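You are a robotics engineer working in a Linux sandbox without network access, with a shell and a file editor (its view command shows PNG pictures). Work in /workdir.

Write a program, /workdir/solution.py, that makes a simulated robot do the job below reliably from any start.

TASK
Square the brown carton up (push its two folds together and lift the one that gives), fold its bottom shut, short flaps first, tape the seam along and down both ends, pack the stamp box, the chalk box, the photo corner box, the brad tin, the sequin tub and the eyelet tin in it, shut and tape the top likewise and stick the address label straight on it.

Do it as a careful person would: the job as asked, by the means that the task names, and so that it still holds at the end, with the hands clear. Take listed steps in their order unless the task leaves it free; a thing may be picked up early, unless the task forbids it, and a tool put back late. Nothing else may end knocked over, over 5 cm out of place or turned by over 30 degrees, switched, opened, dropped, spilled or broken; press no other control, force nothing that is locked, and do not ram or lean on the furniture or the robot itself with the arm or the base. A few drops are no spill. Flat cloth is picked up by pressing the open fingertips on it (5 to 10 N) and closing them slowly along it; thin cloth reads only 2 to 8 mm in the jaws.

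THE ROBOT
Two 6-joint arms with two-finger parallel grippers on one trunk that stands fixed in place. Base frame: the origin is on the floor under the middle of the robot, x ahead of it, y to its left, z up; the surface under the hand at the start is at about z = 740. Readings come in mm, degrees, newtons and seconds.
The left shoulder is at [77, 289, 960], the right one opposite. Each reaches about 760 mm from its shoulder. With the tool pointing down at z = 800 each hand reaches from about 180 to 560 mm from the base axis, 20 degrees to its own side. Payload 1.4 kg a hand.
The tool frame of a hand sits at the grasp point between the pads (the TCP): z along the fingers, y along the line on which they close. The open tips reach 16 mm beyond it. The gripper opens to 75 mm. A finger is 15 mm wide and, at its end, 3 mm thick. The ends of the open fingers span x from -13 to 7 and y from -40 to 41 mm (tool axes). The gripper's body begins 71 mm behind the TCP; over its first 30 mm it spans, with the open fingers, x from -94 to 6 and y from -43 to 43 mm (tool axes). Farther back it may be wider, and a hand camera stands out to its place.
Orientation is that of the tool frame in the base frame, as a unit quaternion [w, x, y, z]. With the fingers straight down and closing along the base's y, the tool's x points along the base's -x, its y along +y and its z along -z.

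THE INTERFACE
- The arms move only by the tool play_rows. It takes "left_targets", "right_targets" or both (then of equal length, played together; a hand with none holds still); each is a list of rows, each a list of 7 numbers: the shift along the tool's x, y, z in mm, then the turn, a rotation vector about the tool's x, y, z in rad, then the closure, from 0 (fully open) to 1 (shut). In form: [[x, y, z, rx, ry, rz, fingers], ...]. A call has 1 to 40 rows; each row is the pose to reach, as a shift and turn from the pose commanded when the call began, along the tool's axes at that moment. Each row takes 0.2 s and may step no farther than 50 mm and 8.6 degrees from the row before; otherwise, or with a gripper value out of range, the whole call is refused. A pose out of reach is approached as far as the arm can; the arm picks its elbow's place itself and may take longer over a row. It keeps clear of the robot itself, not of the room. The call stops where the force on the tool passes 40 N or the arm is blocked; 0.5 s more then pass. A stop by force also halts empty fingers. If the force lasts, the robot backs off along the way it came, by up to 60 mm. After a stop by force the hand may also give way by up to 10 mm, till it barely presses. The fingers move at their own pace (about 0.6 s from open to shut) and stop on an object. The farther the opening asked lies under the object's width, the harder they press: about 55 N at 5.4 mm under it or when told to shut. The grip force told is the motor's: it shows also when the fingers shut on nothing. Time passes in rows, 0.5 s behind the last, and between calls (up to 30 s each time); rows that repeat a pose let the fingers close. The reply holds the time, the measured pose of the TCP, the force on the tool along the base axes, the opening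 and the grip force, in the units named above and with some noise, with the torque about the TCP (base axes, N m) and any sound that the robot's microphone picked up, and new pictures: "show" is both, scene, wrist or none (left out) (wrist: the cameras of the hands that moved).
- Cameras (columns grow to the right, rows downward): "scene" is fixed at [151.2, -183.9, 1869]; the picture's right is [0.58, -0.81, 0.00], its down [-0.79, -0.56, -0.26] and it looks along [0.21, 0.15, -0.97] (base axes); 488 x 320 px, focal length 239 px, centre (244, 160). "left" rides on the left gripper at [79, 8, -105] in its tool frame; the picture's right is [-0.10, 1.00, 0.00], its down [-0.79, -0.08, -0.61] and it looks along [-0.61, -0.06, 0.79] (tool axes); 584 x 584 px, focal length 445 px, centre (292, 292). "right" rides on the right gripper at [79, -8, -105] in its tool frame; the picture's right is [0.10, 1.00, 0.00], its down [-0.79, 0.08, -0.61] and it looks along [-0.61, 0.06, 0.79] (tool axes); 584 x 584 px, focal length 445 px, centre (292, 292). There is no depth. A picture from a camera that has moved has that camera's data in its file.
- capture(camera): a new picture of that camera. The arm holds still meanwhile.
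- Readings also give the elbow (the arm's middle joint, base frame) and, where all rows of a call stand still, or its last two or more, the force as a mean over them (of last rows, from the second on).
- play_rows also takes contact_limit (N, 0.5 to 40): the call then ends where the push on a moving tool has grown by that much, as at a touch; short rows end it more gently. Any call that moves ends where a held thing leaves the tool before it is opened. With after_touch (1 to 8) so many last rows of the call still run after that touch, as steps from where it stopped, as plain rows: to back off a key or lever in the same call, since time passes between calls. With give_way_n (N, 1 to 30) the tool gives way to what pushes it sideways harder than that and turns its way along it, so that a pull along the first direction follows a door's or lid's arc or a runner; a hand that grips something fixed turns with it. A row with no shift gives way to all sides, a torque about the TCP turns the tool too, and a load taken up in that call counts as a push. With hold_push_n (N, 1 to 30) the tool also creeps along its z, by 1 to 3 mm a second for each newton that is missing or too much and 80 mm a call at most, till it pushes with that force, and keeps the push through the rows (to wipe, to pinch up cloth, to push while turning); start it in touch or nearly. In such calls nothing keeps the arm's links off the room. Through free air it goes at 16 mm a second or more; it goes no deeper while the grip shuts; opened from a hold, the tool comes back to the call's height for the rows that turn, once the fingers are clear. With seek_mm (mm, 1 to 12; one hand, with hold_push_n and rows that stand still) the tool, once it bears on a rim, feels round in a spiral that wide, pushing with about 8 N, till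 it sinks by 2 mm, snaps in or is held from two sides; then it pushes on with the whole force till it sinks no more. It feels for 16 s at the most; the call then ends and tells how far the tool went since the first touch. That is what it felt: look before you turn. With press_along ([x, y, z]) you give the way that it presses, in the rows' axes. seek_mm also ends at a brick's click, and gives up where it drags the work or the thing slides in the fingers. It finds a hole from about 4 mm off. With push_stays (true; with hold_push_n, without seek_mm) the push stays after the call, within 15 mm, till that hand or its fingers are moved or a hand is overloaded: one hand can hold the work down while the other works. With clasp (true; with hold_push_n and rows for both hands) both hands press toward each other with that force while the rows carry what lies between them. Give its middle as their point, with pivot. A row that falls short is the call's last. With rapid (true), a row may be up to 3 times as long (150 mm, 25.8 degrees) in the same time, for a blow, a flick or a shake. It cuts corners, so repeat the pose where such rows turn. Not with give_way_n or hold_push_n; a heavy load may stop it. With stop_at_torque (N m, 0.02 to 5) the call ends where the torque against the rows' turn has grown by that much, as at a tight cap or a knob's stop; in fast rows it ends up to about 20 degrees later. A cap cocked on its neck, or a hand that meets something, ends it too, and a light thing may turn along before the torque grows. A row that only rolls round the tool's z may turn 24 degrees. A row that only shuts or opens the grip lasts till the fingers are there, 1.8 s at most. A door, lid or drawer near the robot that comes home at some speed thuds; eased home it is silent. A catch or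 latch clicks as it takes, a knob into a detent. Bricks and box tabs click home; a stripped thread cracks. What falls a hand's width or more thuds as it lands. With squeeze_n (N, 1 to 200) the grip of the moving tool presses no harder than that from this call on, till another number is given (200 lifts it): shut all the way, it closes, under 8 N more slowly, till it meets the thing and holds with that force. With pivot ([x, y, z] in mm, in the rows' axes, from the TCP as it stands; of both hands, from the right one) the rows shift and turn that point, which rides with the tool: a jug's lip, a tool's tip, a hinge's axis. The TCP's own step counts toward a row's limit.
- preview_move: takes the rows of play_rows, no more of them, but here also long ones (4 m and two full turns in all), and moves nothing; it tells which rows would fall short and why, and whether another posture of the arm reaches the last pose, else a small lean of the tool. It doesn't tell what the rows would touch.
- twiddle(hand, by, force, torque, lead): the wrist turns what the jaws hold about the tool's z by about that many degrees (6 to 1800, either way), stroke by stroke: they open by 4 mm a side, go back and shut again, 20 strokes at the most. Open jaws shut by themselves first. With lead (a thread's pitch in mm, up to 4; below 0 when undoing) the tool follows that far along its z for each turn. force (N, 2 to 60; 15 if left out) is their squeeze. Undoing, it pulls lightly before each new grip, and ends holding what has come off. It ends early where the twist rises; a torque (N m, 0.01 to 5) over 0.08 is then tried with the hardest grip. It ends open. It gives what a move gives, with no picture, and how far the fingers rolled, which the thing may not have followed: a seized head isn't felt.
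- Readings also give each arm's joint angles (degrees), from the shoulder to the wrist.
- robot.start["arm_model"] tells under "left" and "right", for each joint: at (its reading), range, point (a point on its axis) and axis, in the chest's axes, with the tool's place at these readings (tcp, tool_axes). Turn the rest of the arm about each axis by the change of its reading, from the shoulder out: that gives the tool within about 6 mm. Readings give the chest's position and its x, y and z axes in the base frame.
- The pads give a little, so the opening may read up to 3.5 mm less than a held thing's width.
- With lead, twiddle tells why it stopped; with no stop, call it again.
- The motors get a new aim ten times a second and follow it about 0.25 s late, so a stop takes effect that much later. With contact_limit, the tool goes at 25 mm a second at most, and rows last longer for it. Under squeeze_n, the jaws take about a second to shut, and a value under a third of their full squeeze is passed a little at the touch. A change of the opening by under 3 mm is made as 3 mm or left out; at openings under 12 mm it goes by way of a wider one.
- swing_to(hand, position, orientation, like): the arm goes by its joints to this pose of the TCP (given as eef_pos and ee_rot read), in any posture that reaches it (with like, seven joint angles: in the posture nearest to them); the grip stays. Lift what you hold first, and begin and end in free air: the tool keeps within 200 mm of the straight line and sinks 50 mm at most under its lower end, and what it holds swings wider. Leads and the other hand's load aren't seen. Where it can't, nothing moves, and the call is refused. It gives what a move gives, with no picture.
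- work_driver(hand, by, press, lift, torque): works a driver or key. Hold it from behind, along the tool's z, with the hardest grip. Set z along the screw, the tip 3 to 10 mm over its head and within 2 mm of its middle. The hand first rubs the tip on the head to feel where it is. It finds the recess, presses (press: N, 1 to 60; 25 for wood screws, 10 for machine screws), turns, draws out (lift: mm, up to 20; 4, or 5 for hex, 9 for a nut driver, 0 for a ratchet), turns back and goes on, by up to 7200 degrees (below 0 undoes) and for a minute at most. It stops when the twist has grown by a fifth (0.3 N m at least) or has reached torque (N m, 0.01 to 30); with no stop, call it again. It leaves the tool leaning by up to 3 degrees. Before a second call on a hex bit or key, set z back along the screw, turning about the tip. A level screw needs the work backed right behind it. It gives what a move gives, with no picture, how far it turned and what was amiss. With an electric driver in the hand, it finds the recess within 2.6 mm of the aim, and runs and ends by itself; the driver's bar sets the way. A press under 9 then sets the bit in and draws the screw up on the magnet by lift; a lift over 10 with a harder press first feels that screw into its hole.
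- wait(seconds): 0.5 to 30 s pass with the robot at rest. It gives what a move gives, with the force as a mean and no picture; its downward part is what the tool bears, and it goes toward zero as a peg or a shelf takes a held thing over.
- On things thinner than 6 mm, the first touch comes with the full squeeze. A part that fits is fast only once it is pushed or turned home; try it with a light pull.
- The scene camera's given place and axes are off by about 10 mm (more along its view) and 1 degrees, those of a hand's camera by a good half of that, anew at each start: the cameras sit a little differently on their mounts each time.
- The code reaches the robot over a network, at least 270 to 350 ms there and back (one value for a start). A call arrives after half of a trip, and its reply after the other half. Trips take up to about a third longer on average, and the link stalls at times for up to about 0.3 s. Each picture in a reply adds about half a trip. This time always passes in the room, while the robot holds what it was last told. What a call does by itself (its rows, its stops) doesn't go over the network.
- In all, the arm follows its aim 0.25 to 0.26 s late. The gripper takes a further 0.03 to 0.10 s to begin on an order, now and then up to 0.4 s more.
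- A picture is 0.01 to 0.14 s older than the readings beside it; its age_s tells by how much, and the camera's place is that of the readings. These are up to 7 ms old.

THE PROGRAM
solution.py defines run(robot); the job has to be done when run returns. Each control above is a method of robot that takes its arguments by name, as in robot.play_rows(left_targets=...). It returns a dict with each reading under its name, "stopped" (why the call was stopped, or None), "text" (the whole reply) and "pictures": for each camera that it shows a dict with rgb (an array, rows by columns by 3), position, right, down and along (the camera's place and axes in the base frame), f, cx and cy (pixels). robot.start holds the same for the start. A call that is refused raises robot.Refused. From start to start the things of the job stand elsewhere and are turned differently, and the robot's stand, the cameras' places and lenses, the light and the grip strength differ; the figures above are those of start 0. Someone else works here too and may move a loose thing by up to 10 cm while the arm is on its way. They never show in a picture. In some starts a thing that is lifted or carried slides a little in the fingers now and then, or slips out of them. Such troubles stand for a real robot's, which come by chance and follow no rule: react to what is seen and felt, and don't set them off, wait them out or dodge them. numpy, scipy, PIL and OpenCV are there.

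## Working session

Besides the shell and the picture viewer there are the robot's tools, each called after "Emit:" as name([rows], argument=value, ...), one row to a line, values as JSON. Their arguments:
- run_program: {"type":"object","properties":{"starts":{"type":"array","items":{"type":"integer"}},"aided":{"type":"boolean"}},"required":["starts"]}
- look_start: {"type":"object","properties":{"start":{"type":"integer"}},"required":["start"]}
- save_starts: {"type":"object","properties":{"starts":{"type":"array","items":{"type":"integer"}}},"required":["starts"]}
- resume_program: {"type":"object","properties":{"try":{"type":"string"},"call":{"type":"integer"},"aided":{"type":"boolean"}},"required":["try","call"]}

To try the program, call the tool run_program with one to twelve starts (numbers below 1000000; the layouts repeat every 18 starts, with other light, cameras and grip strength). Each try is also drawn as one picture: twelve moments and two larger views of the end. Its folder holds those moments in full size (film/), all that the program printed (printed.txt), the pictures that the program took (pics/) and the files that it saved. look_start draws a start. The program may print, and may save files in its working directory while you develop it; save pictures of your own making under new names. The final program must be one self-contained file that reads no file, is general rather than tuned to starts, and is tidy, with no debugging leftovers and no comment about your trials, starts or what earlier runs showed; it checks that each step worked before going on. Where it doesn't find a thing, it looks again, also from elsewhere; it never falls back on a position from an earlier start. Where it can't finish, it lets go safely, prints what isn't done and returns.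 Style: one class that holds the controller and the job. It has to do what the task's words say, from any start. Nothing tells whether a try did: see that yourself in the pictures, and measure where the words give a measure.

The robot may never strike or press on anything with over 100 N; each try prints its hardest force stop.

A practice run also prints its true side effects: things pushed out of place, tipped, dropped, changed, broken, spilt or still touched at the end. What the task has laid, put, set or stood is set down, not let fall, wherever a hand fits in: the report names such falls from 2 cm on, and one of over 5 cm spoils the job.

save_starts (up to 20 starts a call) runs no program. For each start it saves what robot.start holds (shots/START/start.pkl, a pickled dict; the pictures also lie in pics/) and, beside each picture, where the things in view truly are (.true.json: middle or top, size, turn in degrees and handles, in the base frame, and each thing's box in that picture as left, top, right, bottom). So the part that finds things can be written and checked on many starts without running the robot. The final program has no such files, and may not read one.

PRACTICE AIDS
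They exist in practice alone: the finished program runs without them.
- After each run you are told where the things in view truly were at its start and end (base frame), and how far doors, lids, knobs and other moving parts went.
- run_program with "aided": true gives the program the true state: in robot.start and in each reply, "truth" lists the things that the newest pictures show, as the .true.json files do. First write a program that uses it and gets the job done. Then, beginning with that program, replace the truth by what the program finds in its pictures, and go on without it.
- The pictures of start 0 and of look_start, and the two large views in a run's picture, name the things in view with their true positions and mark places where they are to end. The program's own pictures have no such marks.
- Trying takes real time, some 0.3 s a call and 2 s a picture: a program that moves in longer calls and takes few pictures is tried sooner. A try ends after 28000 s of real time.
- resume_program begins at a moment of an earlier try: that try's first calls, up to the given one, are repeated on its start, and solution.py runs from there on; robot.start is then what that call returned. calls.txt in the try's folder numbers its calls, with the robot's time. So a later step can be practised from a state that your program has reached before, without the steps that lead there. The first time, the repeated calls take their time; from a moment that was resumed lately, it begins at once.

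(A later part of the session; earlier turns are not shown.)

```bash
cd /workdir; cat src/g_handle.py src/h_carton.py
```

```text
    # ------------------------------------------------------- taking and putting

    def hold(self, hand, name, origin, axes, balls, weight, centre):
        """Notes what a hand holds, from the thing's own frame in the tool frame and its balls and weight in that frame."""
        self.held[hand] = Held(name, self.width(hand), origin, axes, moved(balls, origin, axes), weight, origin + axes @ centre)
        self.blocks.pop(name, None)

    def carrier(self, name):
        return next((hand for hand in HANDS if self.held[hand].name == name), None)

    def approach(self, name, plan, grip):
        """Brings open fingers round a thing. The plan gives the hand and its pose; it is made anew where the thing is seen to have moved."""
        if name not in self.blocks:
            self.search(name)
        for _ in range(4):
            (hand, p, R), before = plan(), self.blocks[name]
            self.rest(OTHER[hand])
            self.travel(hand, p + 70 * Z, R, grip)
            if not self.find(name, [self.snap(hand)]):
                self.search(name)
            now = self.blocks[name]
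            shift, twist = (now.centre - before.centre) * [1, 1, 0], wrap(yaw_of(now) - yaw_of(before), 180)
            if np.linalg.norm(shift) < 8 and abs(twist) < 6 and np.linalg.norm(self.aim[hand].p - p - 70 * Z) < 1:
                p, R = before.centre + shift + turn(Z, twist) @ (p - before.centre), turn(Z, twist) @ R
                self.go(hand, Aim(p + 30 * Z, R), speed=70, rest=3, exact=True)
                self.go(hand, Aim(p), speed=50, rest=3, exact=True)
                if np.linalg.norm(self.miss(hand)) > 9:
                    raise Trouble(f"the fingers do not get round the {name}")
                return hand
        raise Trouble(f"the {name} does not stay in its place")

    def seize(self, hand, name, width, force):
        self.grip(hand, 1.0, squeeze_n=force)
        if not -7 < self.width(hand) - width < 4:
            raise Trouble(f"the {name} is not between the fingers")

    def release(self, hand, grip):
        self.held[hand] = self.held[hand]._replace(weight=0.0)
        self.grip(hand, grip, squeeze_n=200)
        self.held[hand], self.contact[hand] = NOTHING, FINGERTIP

    # The items.

    @staticmethod
    def item_grasp(name, centre, yaw, tilt):
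        item, R = ITEMS[name], down(yaw, tilt)
        pads = centre + (item.size[2] / 2 - 12) * Z + (8 * np.tan(np.radians(tilt)) - item.behind) * heading(yaw)
        return pads - 12 * R[:, 2], R

    def grasp_rooms(self, hand, name):
        """A function of an item's middle and the tool's yaw and tilt that yields the room on the way down to it."""
        grip = opening(ITEMS[name].size[1] + 24)
        room, over_table = self.room(hand, grip, (name, "table"), True), self.room(hand, grip, (name,), True)

        def rooms(*grasp):
            p, R = self.item_grasp(name, *grasp)
            yield over_table(p, R) + 10
            yield from (room(p + up * Z, R) for up in (0, 70, 35))
        return rooms

    def plan_grasp(self, name, block):
        """The hand, yaw and tilt for taking an item, as near as can be to the tilt that packs it level; and their room."""
        rooms = {hand: self.grasp_rooms(hand, name) for hand in HANDS}
        yaws = range(-180, 180, 10) if is_round(name) else (yaw_of(block), yaw_of(block) + 180)
        options = [(0.25 * abs(tilt - ITEMS[name].tilt) + 6 * (SIDE[hand] * (block.centre[1] - 100) < 0), (hand, yaw, tilt))
                   for hand in HANDS for yaw in yaws for tilt in range(-12, 61, 3)]
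        return roomiest(options, lambda grasp: rooms[grasp[0]](block.centre, *grasp[1:]), 14)

    def table_room(self, name, block, spaces=(), slack=0.0):
        """How clear a thing that lay like that would be of the others, of some spaces and, with some slack, of the table's edge."""
        rim, others = footprint_balls(block), [block for key, block in self.blocks.items() if not key.startswith((name, "table"))]
        return min(gap_to_blocks(rim, stacked([*others, *spaces])), rim[:, 0].min() - self.mat[0] + EDGE_BEFORE_MAT + slack)

    def shift_item(self, name):
        """Drags an item under two fingertips to a place where the fingers can get round it."""
        block, grip = self.blocks[name], opening(14)
        rooms = {hand: self.room(hand, grip, (name,), True) for hand in HANDS}
        shifted = lambda shift: block._replace(centre=block.centre + shift)

        def aim(yaw, tilt, shift, push=NO_PUSH):
            return Aim(tip_at(block.centre + block.half[2] * Z + shift, down(yaw, tilt)), down(yaw, tilt), grip, push)

        def plan_press(shift):
            options = [(0.1 * abs(tilt), (hand, yaw, tilt)) for hand in HANDS for yaw in range(-120, 121, 20) for tilt in range(-20, 46, 5)]
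            return roomiest(options, lambda way: (rooms[way[0]](*aim(*way[1:], at)) for at in (0, shift, 45 * Z, shift + 45 * Z)), 14)

        def shift_rooms(shift):
            yield from (self.table_room(name, shifted(part * shift)) + 12 * (1 - part) for part in (1, 0.7, 0.4))
            yield self.plan_grasp(name, shifted(shift))[1]
            yield plan_press(shift)[1]
        options = [(0.04 * length, length * heading(way)) for length in (45, 70, 100, 130) for way in range(0, 360, 20)]
        shift, room = roomiest(options, shift_rooms, 14)
        if room < 1:
            raise Trouble(f"the {name} is out of reach")
        hand, *lean = plan_press(shift)[0]
        self.rest(OTHER[hand])
        self.travel(hand, *aim(*lean, 45 * Z)[:3])
        self.go(hand, aim(*lean, 4 * Z), aim(*lean, 0, -3 * Z), speed=60, exact=True)
        self.go(hand, *[aim(*lean, part * shift, unit(shift) - 3 * Z) for part in (0.2, 1)], speed=40, rest=2)
        self.go(hand, aim(*lean, shift), aim(*lean, shift + 45 * Z), speed=80)
        self.blocks[name] = shifted(shift)
        self.search(name)

    def take_item(self, name):
        """Lifts an item, and gives the hand and its tilt."""
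        def plan():
            if self.plan_grasp(name, self.blocks[name])[1] < 3:
                self.shift_item(name)
            (hand, *lean), room = self.plan_grasp(name, self.blocks[name])
            if room < 0:
                raise Trouble(f"the {name} is out of reach")
            return hand, *self.item_grasp(name, self.blocks[name].centre, *lean)
        hand, width = self.carrier(name), ITEMS[name].size[1]
        if not hand:
            hand = self.approach(name, plan, opening(width + 24))
            self.seize(hand, name, width, 25)
            p, R = self.pose(hand)
            axes = R.T @ frame(Z, cross(R[:, 1], Z))
            self.hold(hand, name, (self.blocks[name].centre - p) @ R * [1, 0, 1], axes, item_balls(name), 0.6, np.zeros(3))
            self.go(hand, Aim(self.aim[hand].p + 70 * Z), speed=100)
        return hand, np.degrees(np.arcsin(self.held[hand].axes[2, 0]))

    def set_item_down(self, hand, place, yaw, tilt):
        """Lowers the held item, as level as the room allows, to a place on the table or on the carton's floor."""
        held = self.held[hand]
        size = ITEMS[held.name].size
        grip = opening(size[1] + 8)
        room = self.room(hand, grip, ("table",))

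        def lowest(x):
            R = down(yaw + x[0], x[1], x[2])
            height = abs(x[3]) + 6 - ((held.balls[:, :3] - held.origin) @ R[2]).min()
            return place + vec(x[4], x[5], height) - R @ held.origin, R, height - size[2] / 2

        def merit(x):
            p, R, fall = lowest(x)
            return min(room(p, R), 7) - 0.2 * fall - 0.4 * max(0, fall - 16) - 0.3 * np.hypot(*x[4:]) - (0.02 if is_round(held.name) else 0.15) * abs(x[0])
        best = climb(merit, (0, tilt, 0, 8, 0, 0), (6, 6, 10, 6, 4, 4), self.random, 20)[0]
        way, last = [lowest(best)[:2]], np.r_[lowest(best)[0][:2], best[:3]]
        while way[-1][0][2] < place[2] + (70 if place[2] < MAT_TOP + 1 else 225):
            pose = lambda x: (vec(*x[:2], way[-1][0][2] + 25), down(yaw + x[2], *x[3:]))
            last = climb(lambda x: min(room(*pose(x)), 25) - 0.012 * ((x - last) ** 2).sum(), last, (4, 4, 3, 4, 4), self.random, 8)[0]
            way.append(pose(last))
        if min(room(*pose) for pose in way) < -1:
            raise Trouble(f"there is no room for the {held.name}")
        self.travel(hand, *way[-1], speed=150)
        for i in range(len(way) - 2, -1, -2):
            self.go(hand, *way[max(i - 1, 0):i + 1][::-1], speed=60, rest=3, exact=True)
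            if np.linalg.norm(self.miss(hand)) > 14:
                raise Trouble(f"the {held.name} is caught on its way down")
        self.release(hand, grip)
        self.blocks[held.name] = Block(place + vec(*best[4:], size[2] / 2), turn(Z, yaw + best[0]), size / 2)
        self.go(hand, *way[1:], speed=80)

    def set_aside(self, name):
        """Puts an item on a free place beside the working space, from which it can be taken with the tilt for packing."""
        hand, tilt = self.take_item(name)
        item, rooms, spaces = ITEMS[name], self.grasp_rooms(hand, name), self.working_space()

        def place_rooms(option):
            centre, yaw = option
            yield self.table_room(name, Block(centre, turn(Z, yaw), item.size / 2), spaces) / 2.5
            yield from rooms(centre, yaw, tilt)
            yield from rooms(centre, yaw, item.tilt)
        places = cuboid(range(220, 640, 20), SIDE[hand] * np.arange(230, 620, 20), (TABLE + item.size[2] / 2,))
        options = [(0.01 * abs(abs(centre[1]) - 330), (centre, yaw)) for centre in places for yaw in range(-120, 121, 30)]
        (centre, yaw), room = roomiest(options, place_rooms, 14)
        if room < 2:
            raise Trouble(f"there is no free place for the {name}")
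        self.set_item_down(hand, vec(*centre[:2], TABLE), yaw, tilt)

    def working_space(self):
        """The strip of table on which the carton is worked, and what the flat carton sweeps on its way there."""
        space = [Block(vec(500, 55, TABLE), np.eye(3), vec(400, 245, 50))]
        if self.box.skew < 45:
            space += [Block(vec(x, y, TABLE), turn(Z, yaw), vec(200, 145, 50)) for x, y, yaw in np.linspace(self.box[:3], self.squaring_place(), 5)]
        return space

    def clear_away(self, name):
        if name not in self.blocks or gap_to_blocks(footprint_balls(self.blocks[name]), stacked(self.working_space())) < 0:
            self.set_aside(name)

    # The tape gun. For taping the hand holds it reversed, with the camera over the roll.

    @staticmethod
    def gun_grasp(place, reverse):
        R = turn(Z, place[2])
        return vec(*place[:2], GUN_HEIGHT) + R @ (vec(25, 0, -9) if reverse else vec(15, 0, -8)), R @ down(180 * reverse)

    def take_gun(self, reverse):
        if not self.carrier("gun"):
            self.approach("gun", lambda: ("left", *self.gun_grasp(gun_place(self.blocks["gun"]), reverse)), 0.2)
            self.seize("left", "gun", 20, 200)
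            place, (p, R) = gun_place(self.blocks["gun"]), self.pose("left")
            self.hold_gun((vec(*place[:2], GUN_HEIGHT) - p) @ R * [1, 0, 1], down(180 * reverse).T)
            self.go("left", Aim(self.aim["left"].p + 70 * Z), speed=100)

    def hold_gun(self, origin, axes):
        self.hold("left", "gun", origin, axes, GUN_BALLS, *GUN_WEIGHT)
        self.contact["left"] = origin + axes @ ROLLER

    def lay_gun(self, place):
        held = self.held["left"]
        R = turn(Z, place[2]) @ held.axes.T
        p = vec(*place[:2], GUN_HEIGHT) - R @ held.origin
        self.travel("left", p + 50 * Z, R, speed=150)
        self.go("left", Aim(p + 2 * Z), speed=60, exact=True)
        self.held["left"] = held._replace(weight=0.0)
        self.go("left", Aim(p - 2 * Z), speed=40)
        self.release("left", 0.2)
        self.blocks["gun"] = gun_block(*place)
        self.go("left", Aim(p + 70 * Z), speed=100)

    def parking_place(self):
        """A free place beside the working space where the left hand can take the gun either way round."""
        room = self.room("left", 0.2, ("gun", "table"), True)

        def rooms(place):
            yield from (room(p + up * Z, R) for p, R in (self.gun_grasp(place, way) for way in (True, False)) for up in (0, 70))
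            yield self.table_room("gun", gun_block(*place), self.working_space()[:1]) / 2.5 + 6
        places = cuboid(range(260, 500, 10), range(400, 560, 15), range(70, 131, 10))
        return roomiest([(0.02 * np.linalg.norm(place - [330, 450, 90]), place) for place in places], rooms, 25)[0]

    def park_gun(self):
        self.take_gun(False)
        self.lay_gun(self.parking_place())

    def return_gun(self):
        self.take_gun(False)
        self.lay_gun(self.gun_home)

    # -------------------------------------------------------------- the carton

    def begin(self, stage):
        """Takes both hands through free air to the first stage of a move that they make together."""
        for hand, aim in zip(HANDS, stage):
            self.travel(hand, *aim[:3])

    def squaring_place(self):
        return vec(max(400, self.mat[0] - EDGE_BEFORE_MAT + 125), 60, -90)

    def work_place(self, yaw):
        return vec(max(392, self.mat[0] - EDGE_BEFORE_MAT + 100), 12, yaw)

    def slide_flat(self):
        """Slides the flat carton, under a fingertip of either hand, to where both reach its folds."""
        goal = self.squaring_place()
        for _ in range(4):
            start = vec(*self.box[:3])
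            if np.all(np.abs(goal - start) < (15, 20, 6)):
                return

            def aim(hand, yaw, tilt, part, up=0.0, press=0.0, pull=0.0):
                at = lambda x, y, yaw: vec(x, y, MAT_TOP + 12) - SIDE[hand] * 130 * heading(yaw)
                R, way = down(yaw, tilt), unit(at(*goal) - at(*start))
                return Aim(tip_at(at(*start + part * (goal - start)) + up * Z, R), R, 1.0, pull * way - press * Z)
            leans = {}
            for hand in HANDS:
                room = self.room(hand, 1.0, ("box", "table"), True)
                options = [(0.05 * abs(yaw) + 0.3 * abs(tilt), (yaw, tilt)) for yaw in range(-90, 91, 30) for tilt in (-20, -10, 0, 10, 20)]
                leans[hand] = roomiest(options, lambda lean: (room(*aim(hand, *lean, part, up)) for part in (0, 1) for up in (0, 50)))[0]
            stage = lambda *how: [aim(hand, *leans[hand], *how) for hand in HANDS]
            self.begin(stage(0, 50))
            self.both(stage(0, 5), stage(0, 0, 4), speed=60, exact=True)
            self.both(*[stage(part, 0, 4.5, 1.5) for part in np.linspace(0.1, 1, 5)], speed=50, rest=2)
            self.both(stage(1), stage(1, 50), speed=100)
            self.inspect(self.box._replace(x=goal[0], y=goal[1], yaw=goal[2]))
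        raise Trouble("the flat carton does not follow the fingers")

    def fold_aims(self, depth):
        """Functions for the aims of the left hand, which braces the left fold, and of the right, which lifts the other.

        The right hand's lower fingertip lies behind the fold, by a depth below its hinge, and its upper one over the wall beyond.
        """
        R = turn(Z, self.box.yaw + 90)
        hinge = vec(self.box.x, self.box.y, MAT_TOP) - (110 - 80 * cos(self.box.skew)) * R[:, 1]

        def brace(push, press=2.0, out=0.0, up=0.0, lean=45):
            axes = R @ down(0, 0, -lean)
            return Aim(tip_at(hinge + R @ vec(0, 222 + out - 0.3 * push, 1 + up), axes), axes, 1.0, R @ vec(0, -push, -press))

        def lift(skew, push, press=0.0, out=0.0, up=0.0):
            tilt, fold = min(25, skew / 3), vec(0, -160 * cos(skew), 4 + 160 * sin(skew))
            axes = R @ turn(X, 17) @ down(0, tilt)
            z = fold[2] - depth + 3 * sin(tilt)
            y = fold[1] - max(4 * sin(skew), (4 - (fold[2] - z) * cos(skew)) / max(sin(skew), 0.3) if skew > 76 else 0)
            force = push * unit(vec(0, 220, 4) - fold) - press * Z
            return Aim(hinge + R @ vec(0, y - out + 0.35 * push, z + up) - axes @ LOWER_TIP, axes, 0.2, R @ force)
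        self.contact["right"] = LOWER_TIP
        skew = max(self.box.skew, FLAT_SKEW) if depth > 5 else FLAT_SKEW
        self.begin((brace(0, 0, 10, 50), lift(skew, 0, 0, 10, 50)))
        self.both((brace(0, 0, 7, 20), lift(skew, 0, 0, 10, 20)), speed=80, rest=2, exact=True)
        self.both((brace(0, 2, 5), lift(skew, 0, 0, 10)), speed=50, rest=2, exact=True)
        return brace, lift

    def crack_folds(self, depth):
        """Pushes the flat carton's folds together and lifts the right one; it gives only to a fingertip at its hinge's height."""
        brace, lift = self.fold_aims(depth)
        stages = lambda *steps: [(brace(push), lift(skew, push)) for skew, push in steps]
        self.both(*stages((2, 14)), speed=25, rest=2)
        self.both(*stages((6, 14), (7, 27), (9, 27), (13, 22), (18, 16), (24, 12), (32, 8), (42, 6)), speed=25, rest=2)
        gives = self.miss("right")[1] > -10
        if gives:
            self.both(*stages((60, 4), (75, 3), (90, 2), (75, 2), (60, 1), (45, 1), (28, 0)), speed=70)
        else:
            self.both(*stages((24, 8), (12, 8), (3, 8), (2, 0)), speed=50)
        self.both((brace(0, 0, 15, 30), lift(28 if gives else 2, 0, 0, 35)), speed=80)
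        self.contact["right"] = FINGERTIP
        self.inspect(self.box._replace(skew=22.0), self.box)

    def square_up(self):
        """Lifts the fold that gives, and bends it well past upright so that the carton stays square."""
        for depth in (-0.5, -3, 2, -5, 4):
            if self.box.skew < 10:
                self.slide_flat()
                self.crack_folds(depth)
        if self.box.skew < 10:
            raise Trouble("the fold does not give")
        box = self.box
        brace, lift = self.fold_aims(14.5)
        self.doubts = [box._replace(skew=skew, y=y) for skew, y in ((30.0, box.y + 20), (80.0, 15))]
        skews = np.linspace(box.skew, 90, 7)
        self.both(*[(brace(push), lift(skew, push)) for skew, push in zip(skews, np.interp(skews, (20, 45, 90), (8, 6, 3)))], speed=60)
        if np.linalg.norm(self.miss("right")) > 20:
            raise Trouble("the fold does not come up")
        self.both((brace(2, 0, 0, 20, 35), lift(90, 3, 2)), speed=40)
        slide = (15 - box.y - 80 * cos(box.skew)) * heading(box.yaw + 180)
        slid = lambda aim: aim._replace(p=aim.p + slide)
        self.both((slid(brace(4, 0, 0, 20, 35)), slid(lift(90, 3))), speed=60)
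        x, y, _ = vec(box.x, box.y, 0) + slide + 80 * cos(box.skew) * heading(box.yaw + 180)
        self.set_box(box._replace(x=x, y=y, skew=90.0))
        self.go("right", slid(lift(98, 3, 7)), speed=40)
        self.go("left", slid(brace(0, 0, 40, 28, 35)), slid(brace(0, 0, 170, 118, 35)), speed=100)
        self.go("right", *[slid(lift(skew, 1.5, 6)) for skew in (107, 115, 124, 132, 139)], speed=50, rest=15)
        self.go("right", *[slid(lift(*step)) for step in ((130, 0, 3), (115, 0, 1), (100, 0), (85, 0), (85, 0, 0, 25, 30))], speed=50)
        self.contact["right"] = FINGERTIP
        self.inspect()
        if abs(self.box.skew - 90) > 15:
            raise Trouble("the carton does not stay square")

    def turn_over(self, axis, offset, place):
        """Clasps the carton between two fingertips on an axis of its own, off its middle by an offset, and gives it a quarter turn."""
        box = self.box
        half = np.abs(axis) @ (114, 84, 0) + 2
        across = np.degrees(np.arctan2(axis[1], axis[0])) - 90

        def turned(angle):
            x, y, yaw = vec(*box[:3]) + min(1, angle / 60) * (place - vec(*box[:3]))
            return box._replace(x=x, y=y, yaw=yaw, tipped=turn(axis, angle) @ box.tipped)

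        def aim(hand, roll, angle, up, out, push=0.0):
            now = turned(angle)
            R, side = turn(Z, now.yaw + across), SIDE[hand]
            axes = R @ turn(Y, roll + angle * 82 / 90 - 90) @ turn(X, -36 * side) @ down()
            point = middle_of(now) + turn(Z, now.yaw) @ now.tipped @ offset + side * (half + out) * R[:, 1] + up * Z
            return Aim(tip_at(point, axes), axes, 1.0, -side * push * R[:, 1])
        arc = [(angle, 25 if angle < 80 else 12, -1) for angle in range(0, 91, 15)]
        rolls = {}
        for hand in HANDS:
            room = self.room(hand, 1.0, ("box",), True)
            steps = [(0, 0, 25), (90, 5, 20), (0, 0, 0)] + arc
            rolls[hand] = roomiest([(0, roll) for roll in range(-20, 126, 3)], lambda roll: (room(*aim(hand, roll, *step)) for step in steps), 60)[0]
        stage = lambda *step: [aim(hand, rolls[hand], *step) for hand in HANDS]
        self.begin(stage(0, 0, 25))
        self.both(stage(0, 0, 6), speed=100, rest=2, exact=True)
        self.both(stage(0, 0, -1, 7), speed=40)
        self.both(*[stage(*step, 7) for step in arc], speed=100)
        self.both(stage(90, 5, -1, 7), speed=40)
        self.both(stage(90, 5, 0, 2), stage(90, 5, 6), speed=20)
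        self.set_box(turned(90))
        self.both(stage(90, 5, 20), speed=100)
        self.inspect()

    def stand_up(self):
        if self.box.tipped[2, 2] < 0.5:
            self.turn_over(-X, vec(0, 3, 25), self.work_place(-90))
```

```bash
cd /workdir; cat src/i_flaps.py src/j_tape.py src/k_pack.py src/l_label.py src/y_job.py
```

```text
    # --------------------------------------------------------------- the flaps

    def plan_pinch(self, sides, states):
        """How a hand can take one of some flaps by its faces and follow it through states of the carton.

        Gives the hand, a function for its aim in the state of a number, and the room that it has.
        """
        solids = [panels(state) for state in states]
        clear = {hand: self.room(hand, 0.4, ("box",), True) for hand in HANDS}
        others = {side: [stacked([block for name, block in blocks.items() if not name.endswith(str(side))]) for blocks in solids] for side in sides}

        def aim(grasp, number, grip=1.0, back=0.0, press=0.0):
            _, side, yaw, tilt, along = grasp
            flap = solids[number][f"box upper {side}"]
            R = flap.axes @ down(yaw, tilt)
            return Aim(flap.centre + flap.axes @ vec(0, along * (flap.half[1] - 18), 15) - back * R[:, 2], R, grip, -press * Z)

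        def rooms(grasp):
            for number, back in [(0, 60), (-1, 60)] + [(number, 0) for number in range(0, len(states), 2)]:
                p, R = aim(grasp, number, 1.0, back)[:2]
                yield clear[grasp[0]](p, R)
                yield 3 * gap_to_blocks(moved(hand_balls(0.4), p, R), others[grasp[1]][number])
        grasps = product(HANDS, sides, (-90, 90), (0, 15, 30, 45, 60), (-1, -0.6, -0.3, 0, 0.3, 0.6, 1))
        grasp, room = roomiest([(0.1 * abs(grasp[3] - 35) + 2.5 * abs(grasp[4]), grasp) for grasp in grasps], rooms, 40)
        return grasp[0], lambda *how: aim(grasp, *how), room

    def pinch(self, hand, aim, room):
        if room < 0:
            raise Trouble("no hand reaches the flap")
        self.rest(OTHER[hand])
        self.contact[hand] = np.zeros(3)
        self.travel(hand, *aim(0, 0.4, 60)[:3])
        self.go(hand, aim(0, 0.4), speed=80, exact=True)
        self.grip(hand, 1.0, squeeze_n=200)
        if not 1.2 < self.width(hand) < 7:
            raise Trouble("the flap is not between the fingers")

    def unpinch(self, hand, aim):
        self.grip(hand, 0.5)
        self.go(hand, aim, speed=100)
        self.contact[hand] = FINGERTIP

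    def drag(self, place):
        """Drags the standing carton by a long flap to a place; either end of its seam may come to point that way."""
        for _ in range(5):
            self.set_box(facing(self.box, place[2]))
            start = vec(*self.box[:3])
            if np.all(np.abs(place - start) < (12, 12, 4)):
                return
            for part in (1, 0.5):
                states = [self.box._replace(x=x, y=y, yaw=yaw) for x, y, yaw in np.linspace(start, start + part * (place - start), 9)]
                hand, aim, room = self.plan_pinch((1, 3), states)
                if room > 10:
                    break
            self.pinch(hand, aim, room)
            self.doubts = states[4::4]
            self.go(hand, *[aim(number) for number in range(1, 9)], speed=70, rest=2)
            self.set_box(states[-1])
            self.unpinch(hand, aim(8, 0.5, 60))
            self.inspect()
        raise Trouble("the carton does not follow the fingers")

    def crease(self, sides):
        """Bends flaps half way in, one by one, while pressing the carton down; after that they fold without pushing it away."""
        fresh = [side for side in sides if self.box.upper[side] < 8]
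        for side in fresh:
            states = [folded(self.box, [side], angle) for angle in np.linspace(self.box.upper[side], 45, 7)]
            hand, aim, room = self.plan_pinch([side], states)
            self.pinch(hand, aim, room)
            self.set_box(folded(self.box, [side], 18))
            self.go(hand, *[aim(number, 1.0, 0, 5) for number in range(7)], speed=60, rest=3)
            self.go(hand, aim(4, 1.0, 0, 3), aim(2), speed=60)
            self.unpinch(hand, aim(2, 0.5, 60))
        if fresh:
            self.inspect()
        if min(self.box.upper[sides]) < 8:
            raise Trouble("a flap has not taken its crease")

    def flap_aim(self, side, angle, R, radius, off=0.0, push=0.0):
        """Shut fingertips on the outer face of a flap that is folded by an angle."""
        flap = panels(folded(self.box, [side], angle))[f"box upper {side}"]
        return Aim(tip_at(flap.centre + flap.axes @ vec(4 + off, 0, radius - FLAP / 2), R), R, 1.0, -push * flap.axes[:, 0])

    def fold_short_flaps(self):
        """Bends both short flaps far into the carton and keeps them there till they have set."""
        self.set_box(facing(self.box, -75))
        if np.any(np.abs(vec(*self.box[:3]) - self.work_place(-75)) > (25, 30, 22)):
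            self.drag(self.work_place(-75))
        self.crease([0, 2])

        def aim(hand, angle, off=0.0):
            lean = np.interp(angle, (0, 90, 150), (50, 35, 22))
            R = turn(Z, self.box.yaw + 90) @ frame(vec(0.1, -SIDE[hand] * sin(lean), -cos(lean)), SIDE[hand] * Y)
            return self.flap_aim(1 + SIDE[hand], angle, R, 58, off)
        stage = lambda *how: [aim(hand, *how) for hand in HANDS]
        self.begin([aim(hand, self.box.upper[1 + SIDE[hand]] - 8, 18) for hand in HANDS])
        self.doubts = [folded(self.box, [0, 2], 85)]
        self.both(*[stage(angle) for angle in np.linspace(min(self.box.upper[::2]) - 8, 150, 11)], speed=80, rest=2, exact=True)
        self.pause(60)
        self.both(*[stage(angle) for angle in np.linspace(150, 75, 5)], speed=80)
        self.move({hand: [Aim(self.aim[hand].p - 40 * SIDE[hand] * heading(self.box.yaw) + 90 * Z)] for hand in HANDS}, speed=100)
        self.inspect(*self.doubts, self.box)
        if min(self.box.upper[::2]) < 60:
            raise Trouble("the short flaps spring back too far")

    def fold_long_flaps(self):
        """Brings the carton to where it will be taped, and presses both long flaps shut; they stay more than half folded."""
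        if max(self.box.upper[1::2]) < 8:
            self.drag(self.taping_place())
        self.crease([1, 3])

        def aim(hand, angle, push=0.0, off=0.0):
            R = down(self.box.yaw, 25 if hand == "left" else 40, -SIDE[hand] * np.interp(angle, (0, 90), (40, 30)))
            return self.flap_aim(2 - SIDE[hand], angle, R, 66, off, push)
        stages = lambda *steps: [[aim(hand, *step) for hand in HANDS] for step in steps]
        first = min(self.box.upper[1::2]) - 8
        self.begin(*stages((first, 0, 25)))
        self.doubts = [folded(self.box, [1, 3], 53)]
        self.both(*stages((first,), (first + 15, 2), *[(angle, 4.5) for angle in np.linspace(first + 30, 90, 5)]), speed=40, rest=2)
        self.pause(10)
        self.both(*stages((70, 3), (45,), (30,)), speed=60)
        self.move({hand: [Aim(self.aim[hand].p + 30 * SIDE[hand] * heading(self.box.yaw + 90) + 70 * Z)] for hand in HANDS}, speed=100)
        self.inspect(*self.doubts, self.box)
        if min(self.box.upper[1::2]) < 42:
            raise Trouble("the long flaps spring back too far")

    # ---------------------------------------------------------------- the tape

    def taping_aims(self, box, hold_at, hold_yaw, hold_tilt):
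        """Functions for the aims of the left hand, by where the gun's roller is along the seam and over the top,
        and of the right hand, which holds the flaps down and later braces the near end."""
        top, seam = top_of(box), heading(box.yaw)

        def roll(along, up, pitch, push=0.0, press=0.0):
            R = turn(Z, box.yaw) @ turn(-Y, pitch) @ turn(X, -90) @ self.held["left"].axes.T
            return Aim(top + along * seam + up * Z - R @ self.contact["left"], R, 1.0, push * seam - press * Z)

        def hold(up, press=0.0, grip=0.0, pull=0.0):
            R = down(box.yaw + hold_yaw, hold_tilt)
            return Aim(tip_at(top + hold_at * seam + up * Z, R), R, grip, -pull * seam - press * Z)

        def brace(out, push=0.0):
            R = down(box.yaw + 25, 55)
            return Aim(tip_at(top - (114 + out) * seam - 40 * Z, R), R, 1.0, push * seam)
        return roll, hold, brace

    def pushing(self, hand, aim, blocks):
        """For an aim: the arm's room, its balls as it stands and as it is commanded, and the share of the push that it can give."""
        arm = self.arm[hand]
        q, reach = inverse(arm, aim.p, aim.R)
        share, give = self.give(hand, q, lag_limit(q) * np.sign(torques(arm, q, self.contact[hand], aim.push)), aim.push)
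        balls, led = arm_balls(arm, q, np.vstack([hand_balls(aim.grip), self.held[hand].balls])), arm_balls(arm, q + give, hand_balls(aim.grip))
        room = min(2 * reach, 2 * joint_room(q + give), gap_to_robot(arm, balls), gap_to_robot(arm, led), gap_to_blocks(balls, blocks))
        return room, balls, led, share

    def plan_taping(self, starts, leeway):
        """The carton's place, within a leeway of some starts; where and how the right hand holds it; and the gun's first pitch."""
        blocks = self.obstacles(("box",))

        def score(x):
            box, pitch = self.box._replace(x=x[0], y=x[1], yaw=x[2]), x[6]
            roll, hold, brace = self.taping_aims(box, *x[3:6])
            holder, bracer = self.pushing("right", hold(4, 12, 0.4), blocks), self.pushing("right", brace(12, 3), blocks)
            rooms = [25, holder[0], bracer[0], 50 * holder[3] - 22, self.table_room("box", Block(top_of(box), turn(Z, x[2]), vec(114, 84, 0)), slack=45)]
            near = (-145, -46, pitch), (-126, -46, pitch, 7), (-126, 6, pitch, 3), (-80, 12, pitch, 0, 7)
            far = (126, 10, -128, 0, 5), (126, -15, -147, -6), (126, -46, -147, -6), (150, -46, -122)
            for (_, theirs, led, _), steps in ((holder, near), (bracer, far)):
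                for room, balls, own, _ in (self.pushing("left", roll(*step), blocks) for step in steps):
                    rooms += [room, gap_between(balls, theirs) - 10, gap_between(own, led) - 45]
            awkward = np.maximum([abs(x[4]) - 55, x[3] - 80, 15 - x[3], x[5] - 62, -88 - pitch, pitch + 70], 0).sum()
            return min(rooms) - awkward - 0.03 * np.linalg.norm(x[:3] - self.work_place(22))
        spread = (leeway, 1.5 * leeway, 0.4 * leeway, 20, 12, 8, 6)
        best, room = max((climb(score, (*start, 45, 45, 50, -80), spread, self.random, 16, 25) for start in starts), key=lambda found: found[1])
        if room < -8:
            raise Trouble("there is no room for taping")
        return best

    def taping_place(self):
        twin = copy(self)
        twin.held, twin.contact, twin.blocks = dict(self.held), dict(self.contact), dict(self.blocks)
        twin.hold_gun(vec(-25, 0, -9), down(180).T)
        return twin.plan_taping([self.work_place(18), self.work_place(35) + 45 * Y], 25)[:3]

    def run_tape(self):
        """Rolls tape up the near end, along the seam and down the far end, and cuts it there."""
        self.take_gun(True)
        *_, hold_at, hold_yaw, hold_tilt, pitch = self.plan_taping([self.box[:3]], 0)
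        roll, hold, brace = self.taping_aims(self.box, hold_at, hold_yaw, hold_tilt)
        seam, slow = heading(self.box.yaw), dict(speed=30, rest=2)
        roller = lambda: (self.touch_point("left") - top_of(self.box)) @ turn(Z, self.box.yaw)
        self.travel("left", *roll(-150, -46, pitch)[:3])
        self.travel("right", *hold(75)[:3])
        self.go("right", hold(40, 2), hold(20, 7), hold(10, 9), hold(4, 11, 0.4), speed=60, rest=4)
        self.go("left", roll(-138, -46, pitch), speed=40, rest=3, exact=True)
        self.both((roll(-124, -46, pitch), hold(4, 11, 0.4)), (roll(-124, -46, pitch, 7), hold(4, 11, 0.4, 3)), speed=30, rest=3)
        x, y, _ = vec(*self.box[:3]) + (roller()[0] + 121) * seam
        self.set_box(self.box._replace(x=x, y=y, upper=SHUT))
        roll, _, brace = self.taping_aims(self.box, hold_at, hold_yaw, hold_tilt)
        self.go("left", roll(-121, -28, pitch, 6), roll(-121, -10, pitch, 4), **slow)
        for up in (4, 10, 16, 22):
            self.go("left", roll(-121, up, pitch, 2.5), **slow)
            if roller()[0] > -116 and roller()[2] > 4:
                break
        self.both((roll(-105, 12, pitch, 1, 4), hold(4, 11, 0.4)), (roll(-90, 12, pitch, 1, 7), hold(4, 9, 0.4)),
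                  (roll(-70, 12, -90, 1, 8), hold(4, 7, 0.4)), **slow)
        self.go("right", hold(4, 5, 0.4), hold(10, 0, 0.4), hold(110, 0, 0.4), speed=60, rest=3)
        self.rest("right")
        self.go("left", roll(-20, 12, -105, 1, 8), roll(40, 12, -122, 1, 8), roll(85, 12, -128, 0, 8), speed=40, rest=2)
        self.travel("right", *brace(45)[:3])
        for along in (100, 110, 118, 126, 132):
            self.go("left", roll(along, 10, -128, 0, 5.5), **slow)
            if roller()[2] < 2:
                break
        self.both((roll(126, -12, -147, -3, 1.5), brace(0, 3)), (roll(124, -18, -147, -6.5, 1.5), brace(0, 6.5)), **slow)
        self.go("left", roll(124, -48, -147, -6.5, 1), **slow)
        self.both((roll(124, -48, -147, -3), brace(0, 3)), **slow)
        for pitch in range(-142, -100, 5):
            self.go("left", roll(124, -48, pitch, -3), **slow)
            if self.heard("snap"):
                break
        self.both((roll(124, -48, pitch), brace(0)), (roll(152, -48, pitch), brace(30)), speed=60)

    def tape_seam(self):
        self.run_tape()
        self.rest("right")
        self.lay_gun(self.parking_place())
        self.inspect()

    # -------------------------------------------------------------- the packing

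    def turn_upright(self):
        """Tips the carton twice, from bottom up to bottom down."""
        self.set_box(facing(self.box, 0))
        while self.box.lower[1] < 45:
            self.turn_over(Y, vec(0, 0, -9.5), self.work_place(0))
            if self.box.tipped[2, 2] < -0.5:
                self.set_box(self.box._replace(tipped=STANDING, upper=OPEN, lower=SHUT))

    def turn_for_packing(self):
        self.drag(self.work_place(-60))

    def pack(self, name):
        item = ITEMS[name]
        if name in self.blocks:
            (_, _, tilt), room = self.plan_grasp(name, self.blocks[name])
            if room > 3 and abs(tilt - item.tilt) > 12:
                self.set_aside(name)
        hand, tilt = self.take_item(name)
        slot = vec(self.box.x, self.box.y, CARTON_FLOOR) + turn(Z, self.box.yaw) @ vec(*item.slot, 0)
        self.set_item_down(hand, slot, self.box.yaw + item.facing, tilt)

    # --------------------------------------------------------------- the label

    @staticmethod
    def label_aim(point, yaw, pitch, swing, roll, grip=1.0):
        """Fingertips at a point, one over the other, on a label that points along a yaw."""
        R = turn(Z, yaw) @ turn(Y, pitch) @ turn(Z, swing) @ frame(X, roll * Y)
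        return Aim(tip_at(point, R), R, grip, NO_PUSH)

    def peeling_aims(self, pitch, swing, roll):
        x, y, yaw = self.label
        lip = vec(x, y, LABEL_HEIGHT) - 33 * heading(yaw)
        return lambda along, up, grip=1.0: self.label_aim(lip + along * heading(yaw) + up * Z, yaw, pitch, swing, roll, grip)

    def laying_aims(self, across, swing, roll):
        middle, yaw = top_of(self.box) + across * heading(self.box.yaw + 90), self.box.yaw
        return lambda along, up, grip=1.0: self.label_aim(middle + along * heading(yaw) + up * Z, yaw, 30, swing, roll, grip)

    def plan_label(self):
        """The pitch for taking the label, the flap to lay it on, and the hand's swing and roll for both."""
        room, over_box = self.room("right", 0.4, ("feeder",), True), self.room("right", 1.0, ("box",), True)

        def rooms(option):
            pitch, across, *hold = option
            peel, lay = self.peeling_aims(pitch, *hold), self.laying_aims(across, *hold)
            yield from (room(*peel(*step)) for step in ((-5, 0), (-45, 0), (-65, 100)))
            yield from (over_box(*lay(*step)) for step in ((-35, 110), (-40, 7), (-100, 30)))
        options = product(range(20, 61, 5), (-37, 37), range(-45, 46, 5), (-1, 1))
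        option, room = roomiest([(0.3 * abs(way[0] - 25) + 0.25 * abs(way[2]) + 0.03 * way[1], way) for way in options], rooms, 20)
        if room < 0:
            raise Trouble("the label is out of reach")
        return option

    def stick_label(self):
        self.set_box(facing(self.box, 20))
        self.rest("left")
        self.search("feeder")
        pitch, across, *hold = self.plan_label()
        peel, lay = self.peeling_aims(pitch, *hold), self.laying_aims(across, *hold)
        self.travel("right", *peel(-45, 0, 0.4)[:3])
        self.go("right", peel(-28, 0, 0.4), speed=60, rest=3, exact=True)
        self.go("right", peel(-5, 0, 0.4), speed=40, rest=3, exact=True)
        self.grip("right", 1.0, squeeze_n=200)
        self.go("right", peel(-15, 15), peel(-42, 50), peel(-65, 100), speed=30, rest=3)
        R = self.aim["right"].R
        self.hold("right", "label", FINGERTIP, R.T @ turn(Z, self.label[2]) @ turn(Y, pitch), LABEL_BALLS, 0.0, np.zeros(3))
        self.travel("right", *lay(-35, 110)[:3])
        self.held["right"] = NOTHING
        self.go("right", lay(-30, 75), speed=50, rest=3, exact=True)
        self.go("right", lay(-26, 55), lay(-33, 35), lay(-39, 18), lay(-40, 7), speed=40, rest=2)
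        self.dab(35, across)
        self.go("right", lay(-40, 9, 0.85), rest=4)
        self.go("right", lay(-60, 8, 0.85), lay(-80, 10, 0.85), lay(-100, 30, 0.85), speed=30, rest=2)
        self.rest("right")
        for along, side in product((-42, 0, 42), (-20, 20)):
            self.go("left", Aim(push=NO_PUSH), Aim(self.aim["left"].p + 30 * Z), speed=100)
            self.dab(along, across + side)
        self.go("left", Aim(push=NO_PUSH), Aim(self.aim["left"].p + 50 * Z), speed=100)

    def dab(self, along, across):
        """Presses the left fingertips on a point of the carton's top."""
        point, room = top_of(self.box) + turn(Z, self.box.yaw) @ vec(along, across, 0), self.room("left", 0.8, ("box",))
        aim = lambda lean, up, press=0.0: Aim(tip_at(point + up * Z, down(*lean)), down(*lean), 0.8, -press * Z)
        options = [(0.1 * abs(yaw + 40) + 0.2 * abs(tilt - 30), (yaw, tilt)) for yaw in range(-100, 41, 10) for tilt in range(0, 56, 5)]
        lean = roomiest(options, lambda lean: (room(*aim(lean, up)) for up in (0, 30)), 45)[0]
        self.travel("left", *aim(lean, 30)[:3])
        self.go("left", aim(lean, 4), aim(lean, 0, 5), speed=50, rest=3, exact=True)

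    # ----------------------------------------------------------------- the job

    def let_go(self):
        """Takes all pushes off, opens the fingers unless they carry something, and backs both hands off."""
        for hand in HANDS:
            held = self.held[hand]
            if held.name and self.width(hand) < held.width - 8:
                self.held[hand] = NOTHING
            if not self.held[hand].name:
                self.contact[hand] = FINGERTIP
        try:
            self.move({hand: [Aim(push=NO_PUSH)] for hand in HANDS})
            for hand in HANDS:
                self.adopt(hand, self.command[hand])
                if not self.held[hand].name and self.width(hand) > 2:
                    self.grip(hand, min(self.aim[hand].grip, opening(self.width(hand) + 20)), squeeze_n=200)
                p, R, grip, _ = self.aim[hand]
                room, back = self.room(hand, grip), -R[:, 2]
                shifts = [(0, 0 * Z), (0, 50 * Z), (0, 50 * back), (0, 30 * (back + Z)), (5, 50 * unit(back * [1, 1, 0] + 1e-6))]
                shift = roomiest(shifts, lambda shift: (room(p + part * shift, R) + 20 * (1 - part) for part in (1, 0.5)))[0]
                self.go(hand, Aim(p + shift), speed=60)
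        except Trouble as trouble:
            print(f"While letting go, {trouble}.")

    def attempt(self, step, *args):
        """Does a step; after a trouble it lets go, looks at the carton again and tries anew."""
        for tries in range(4):
            try:
                if tries and self.box is not None:
                    self.inspect(self.box, *self.doubts)
                self.doubts = []
                return step(*args)
            except Trouble as trouble:
                print(f"In {step.__name__}, {trouble}.")
                self.let_go()
        raise Trouble(f"{step.__name__} has failed")

    def steps(self):
        """The job's steps in their order, each with what it is called and its arguments."""
        closing = lambda end: [(f"folding the {end}'s short flaps", self.fold_short_flaps), (f"folding the {end}'s long flaps", self.fold_long_flaps),
                               (f"taping the {end}", self.tape_seam)]
        return [("finding the things", self.find_things), ("moving the tape gun aside", self.park_gun),
                *[(f"moving the {name} aside", self.clear_away, name) for name in ITEMS],
                ("squaring the carton up", self.square_up), ("standing it bottom up", self.stand_up), *closing("bottom"),
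                ("turning it upright", self.turn_upright), ("turning it for packing", self.turn_for_packing),
                *[(f"packing the {name}", self.pack, name) for name in ITEMS], *closing("top"),
                ("sticking the label on", self.stick_label), ("putting the tape gun back", self.return_gun)]
```

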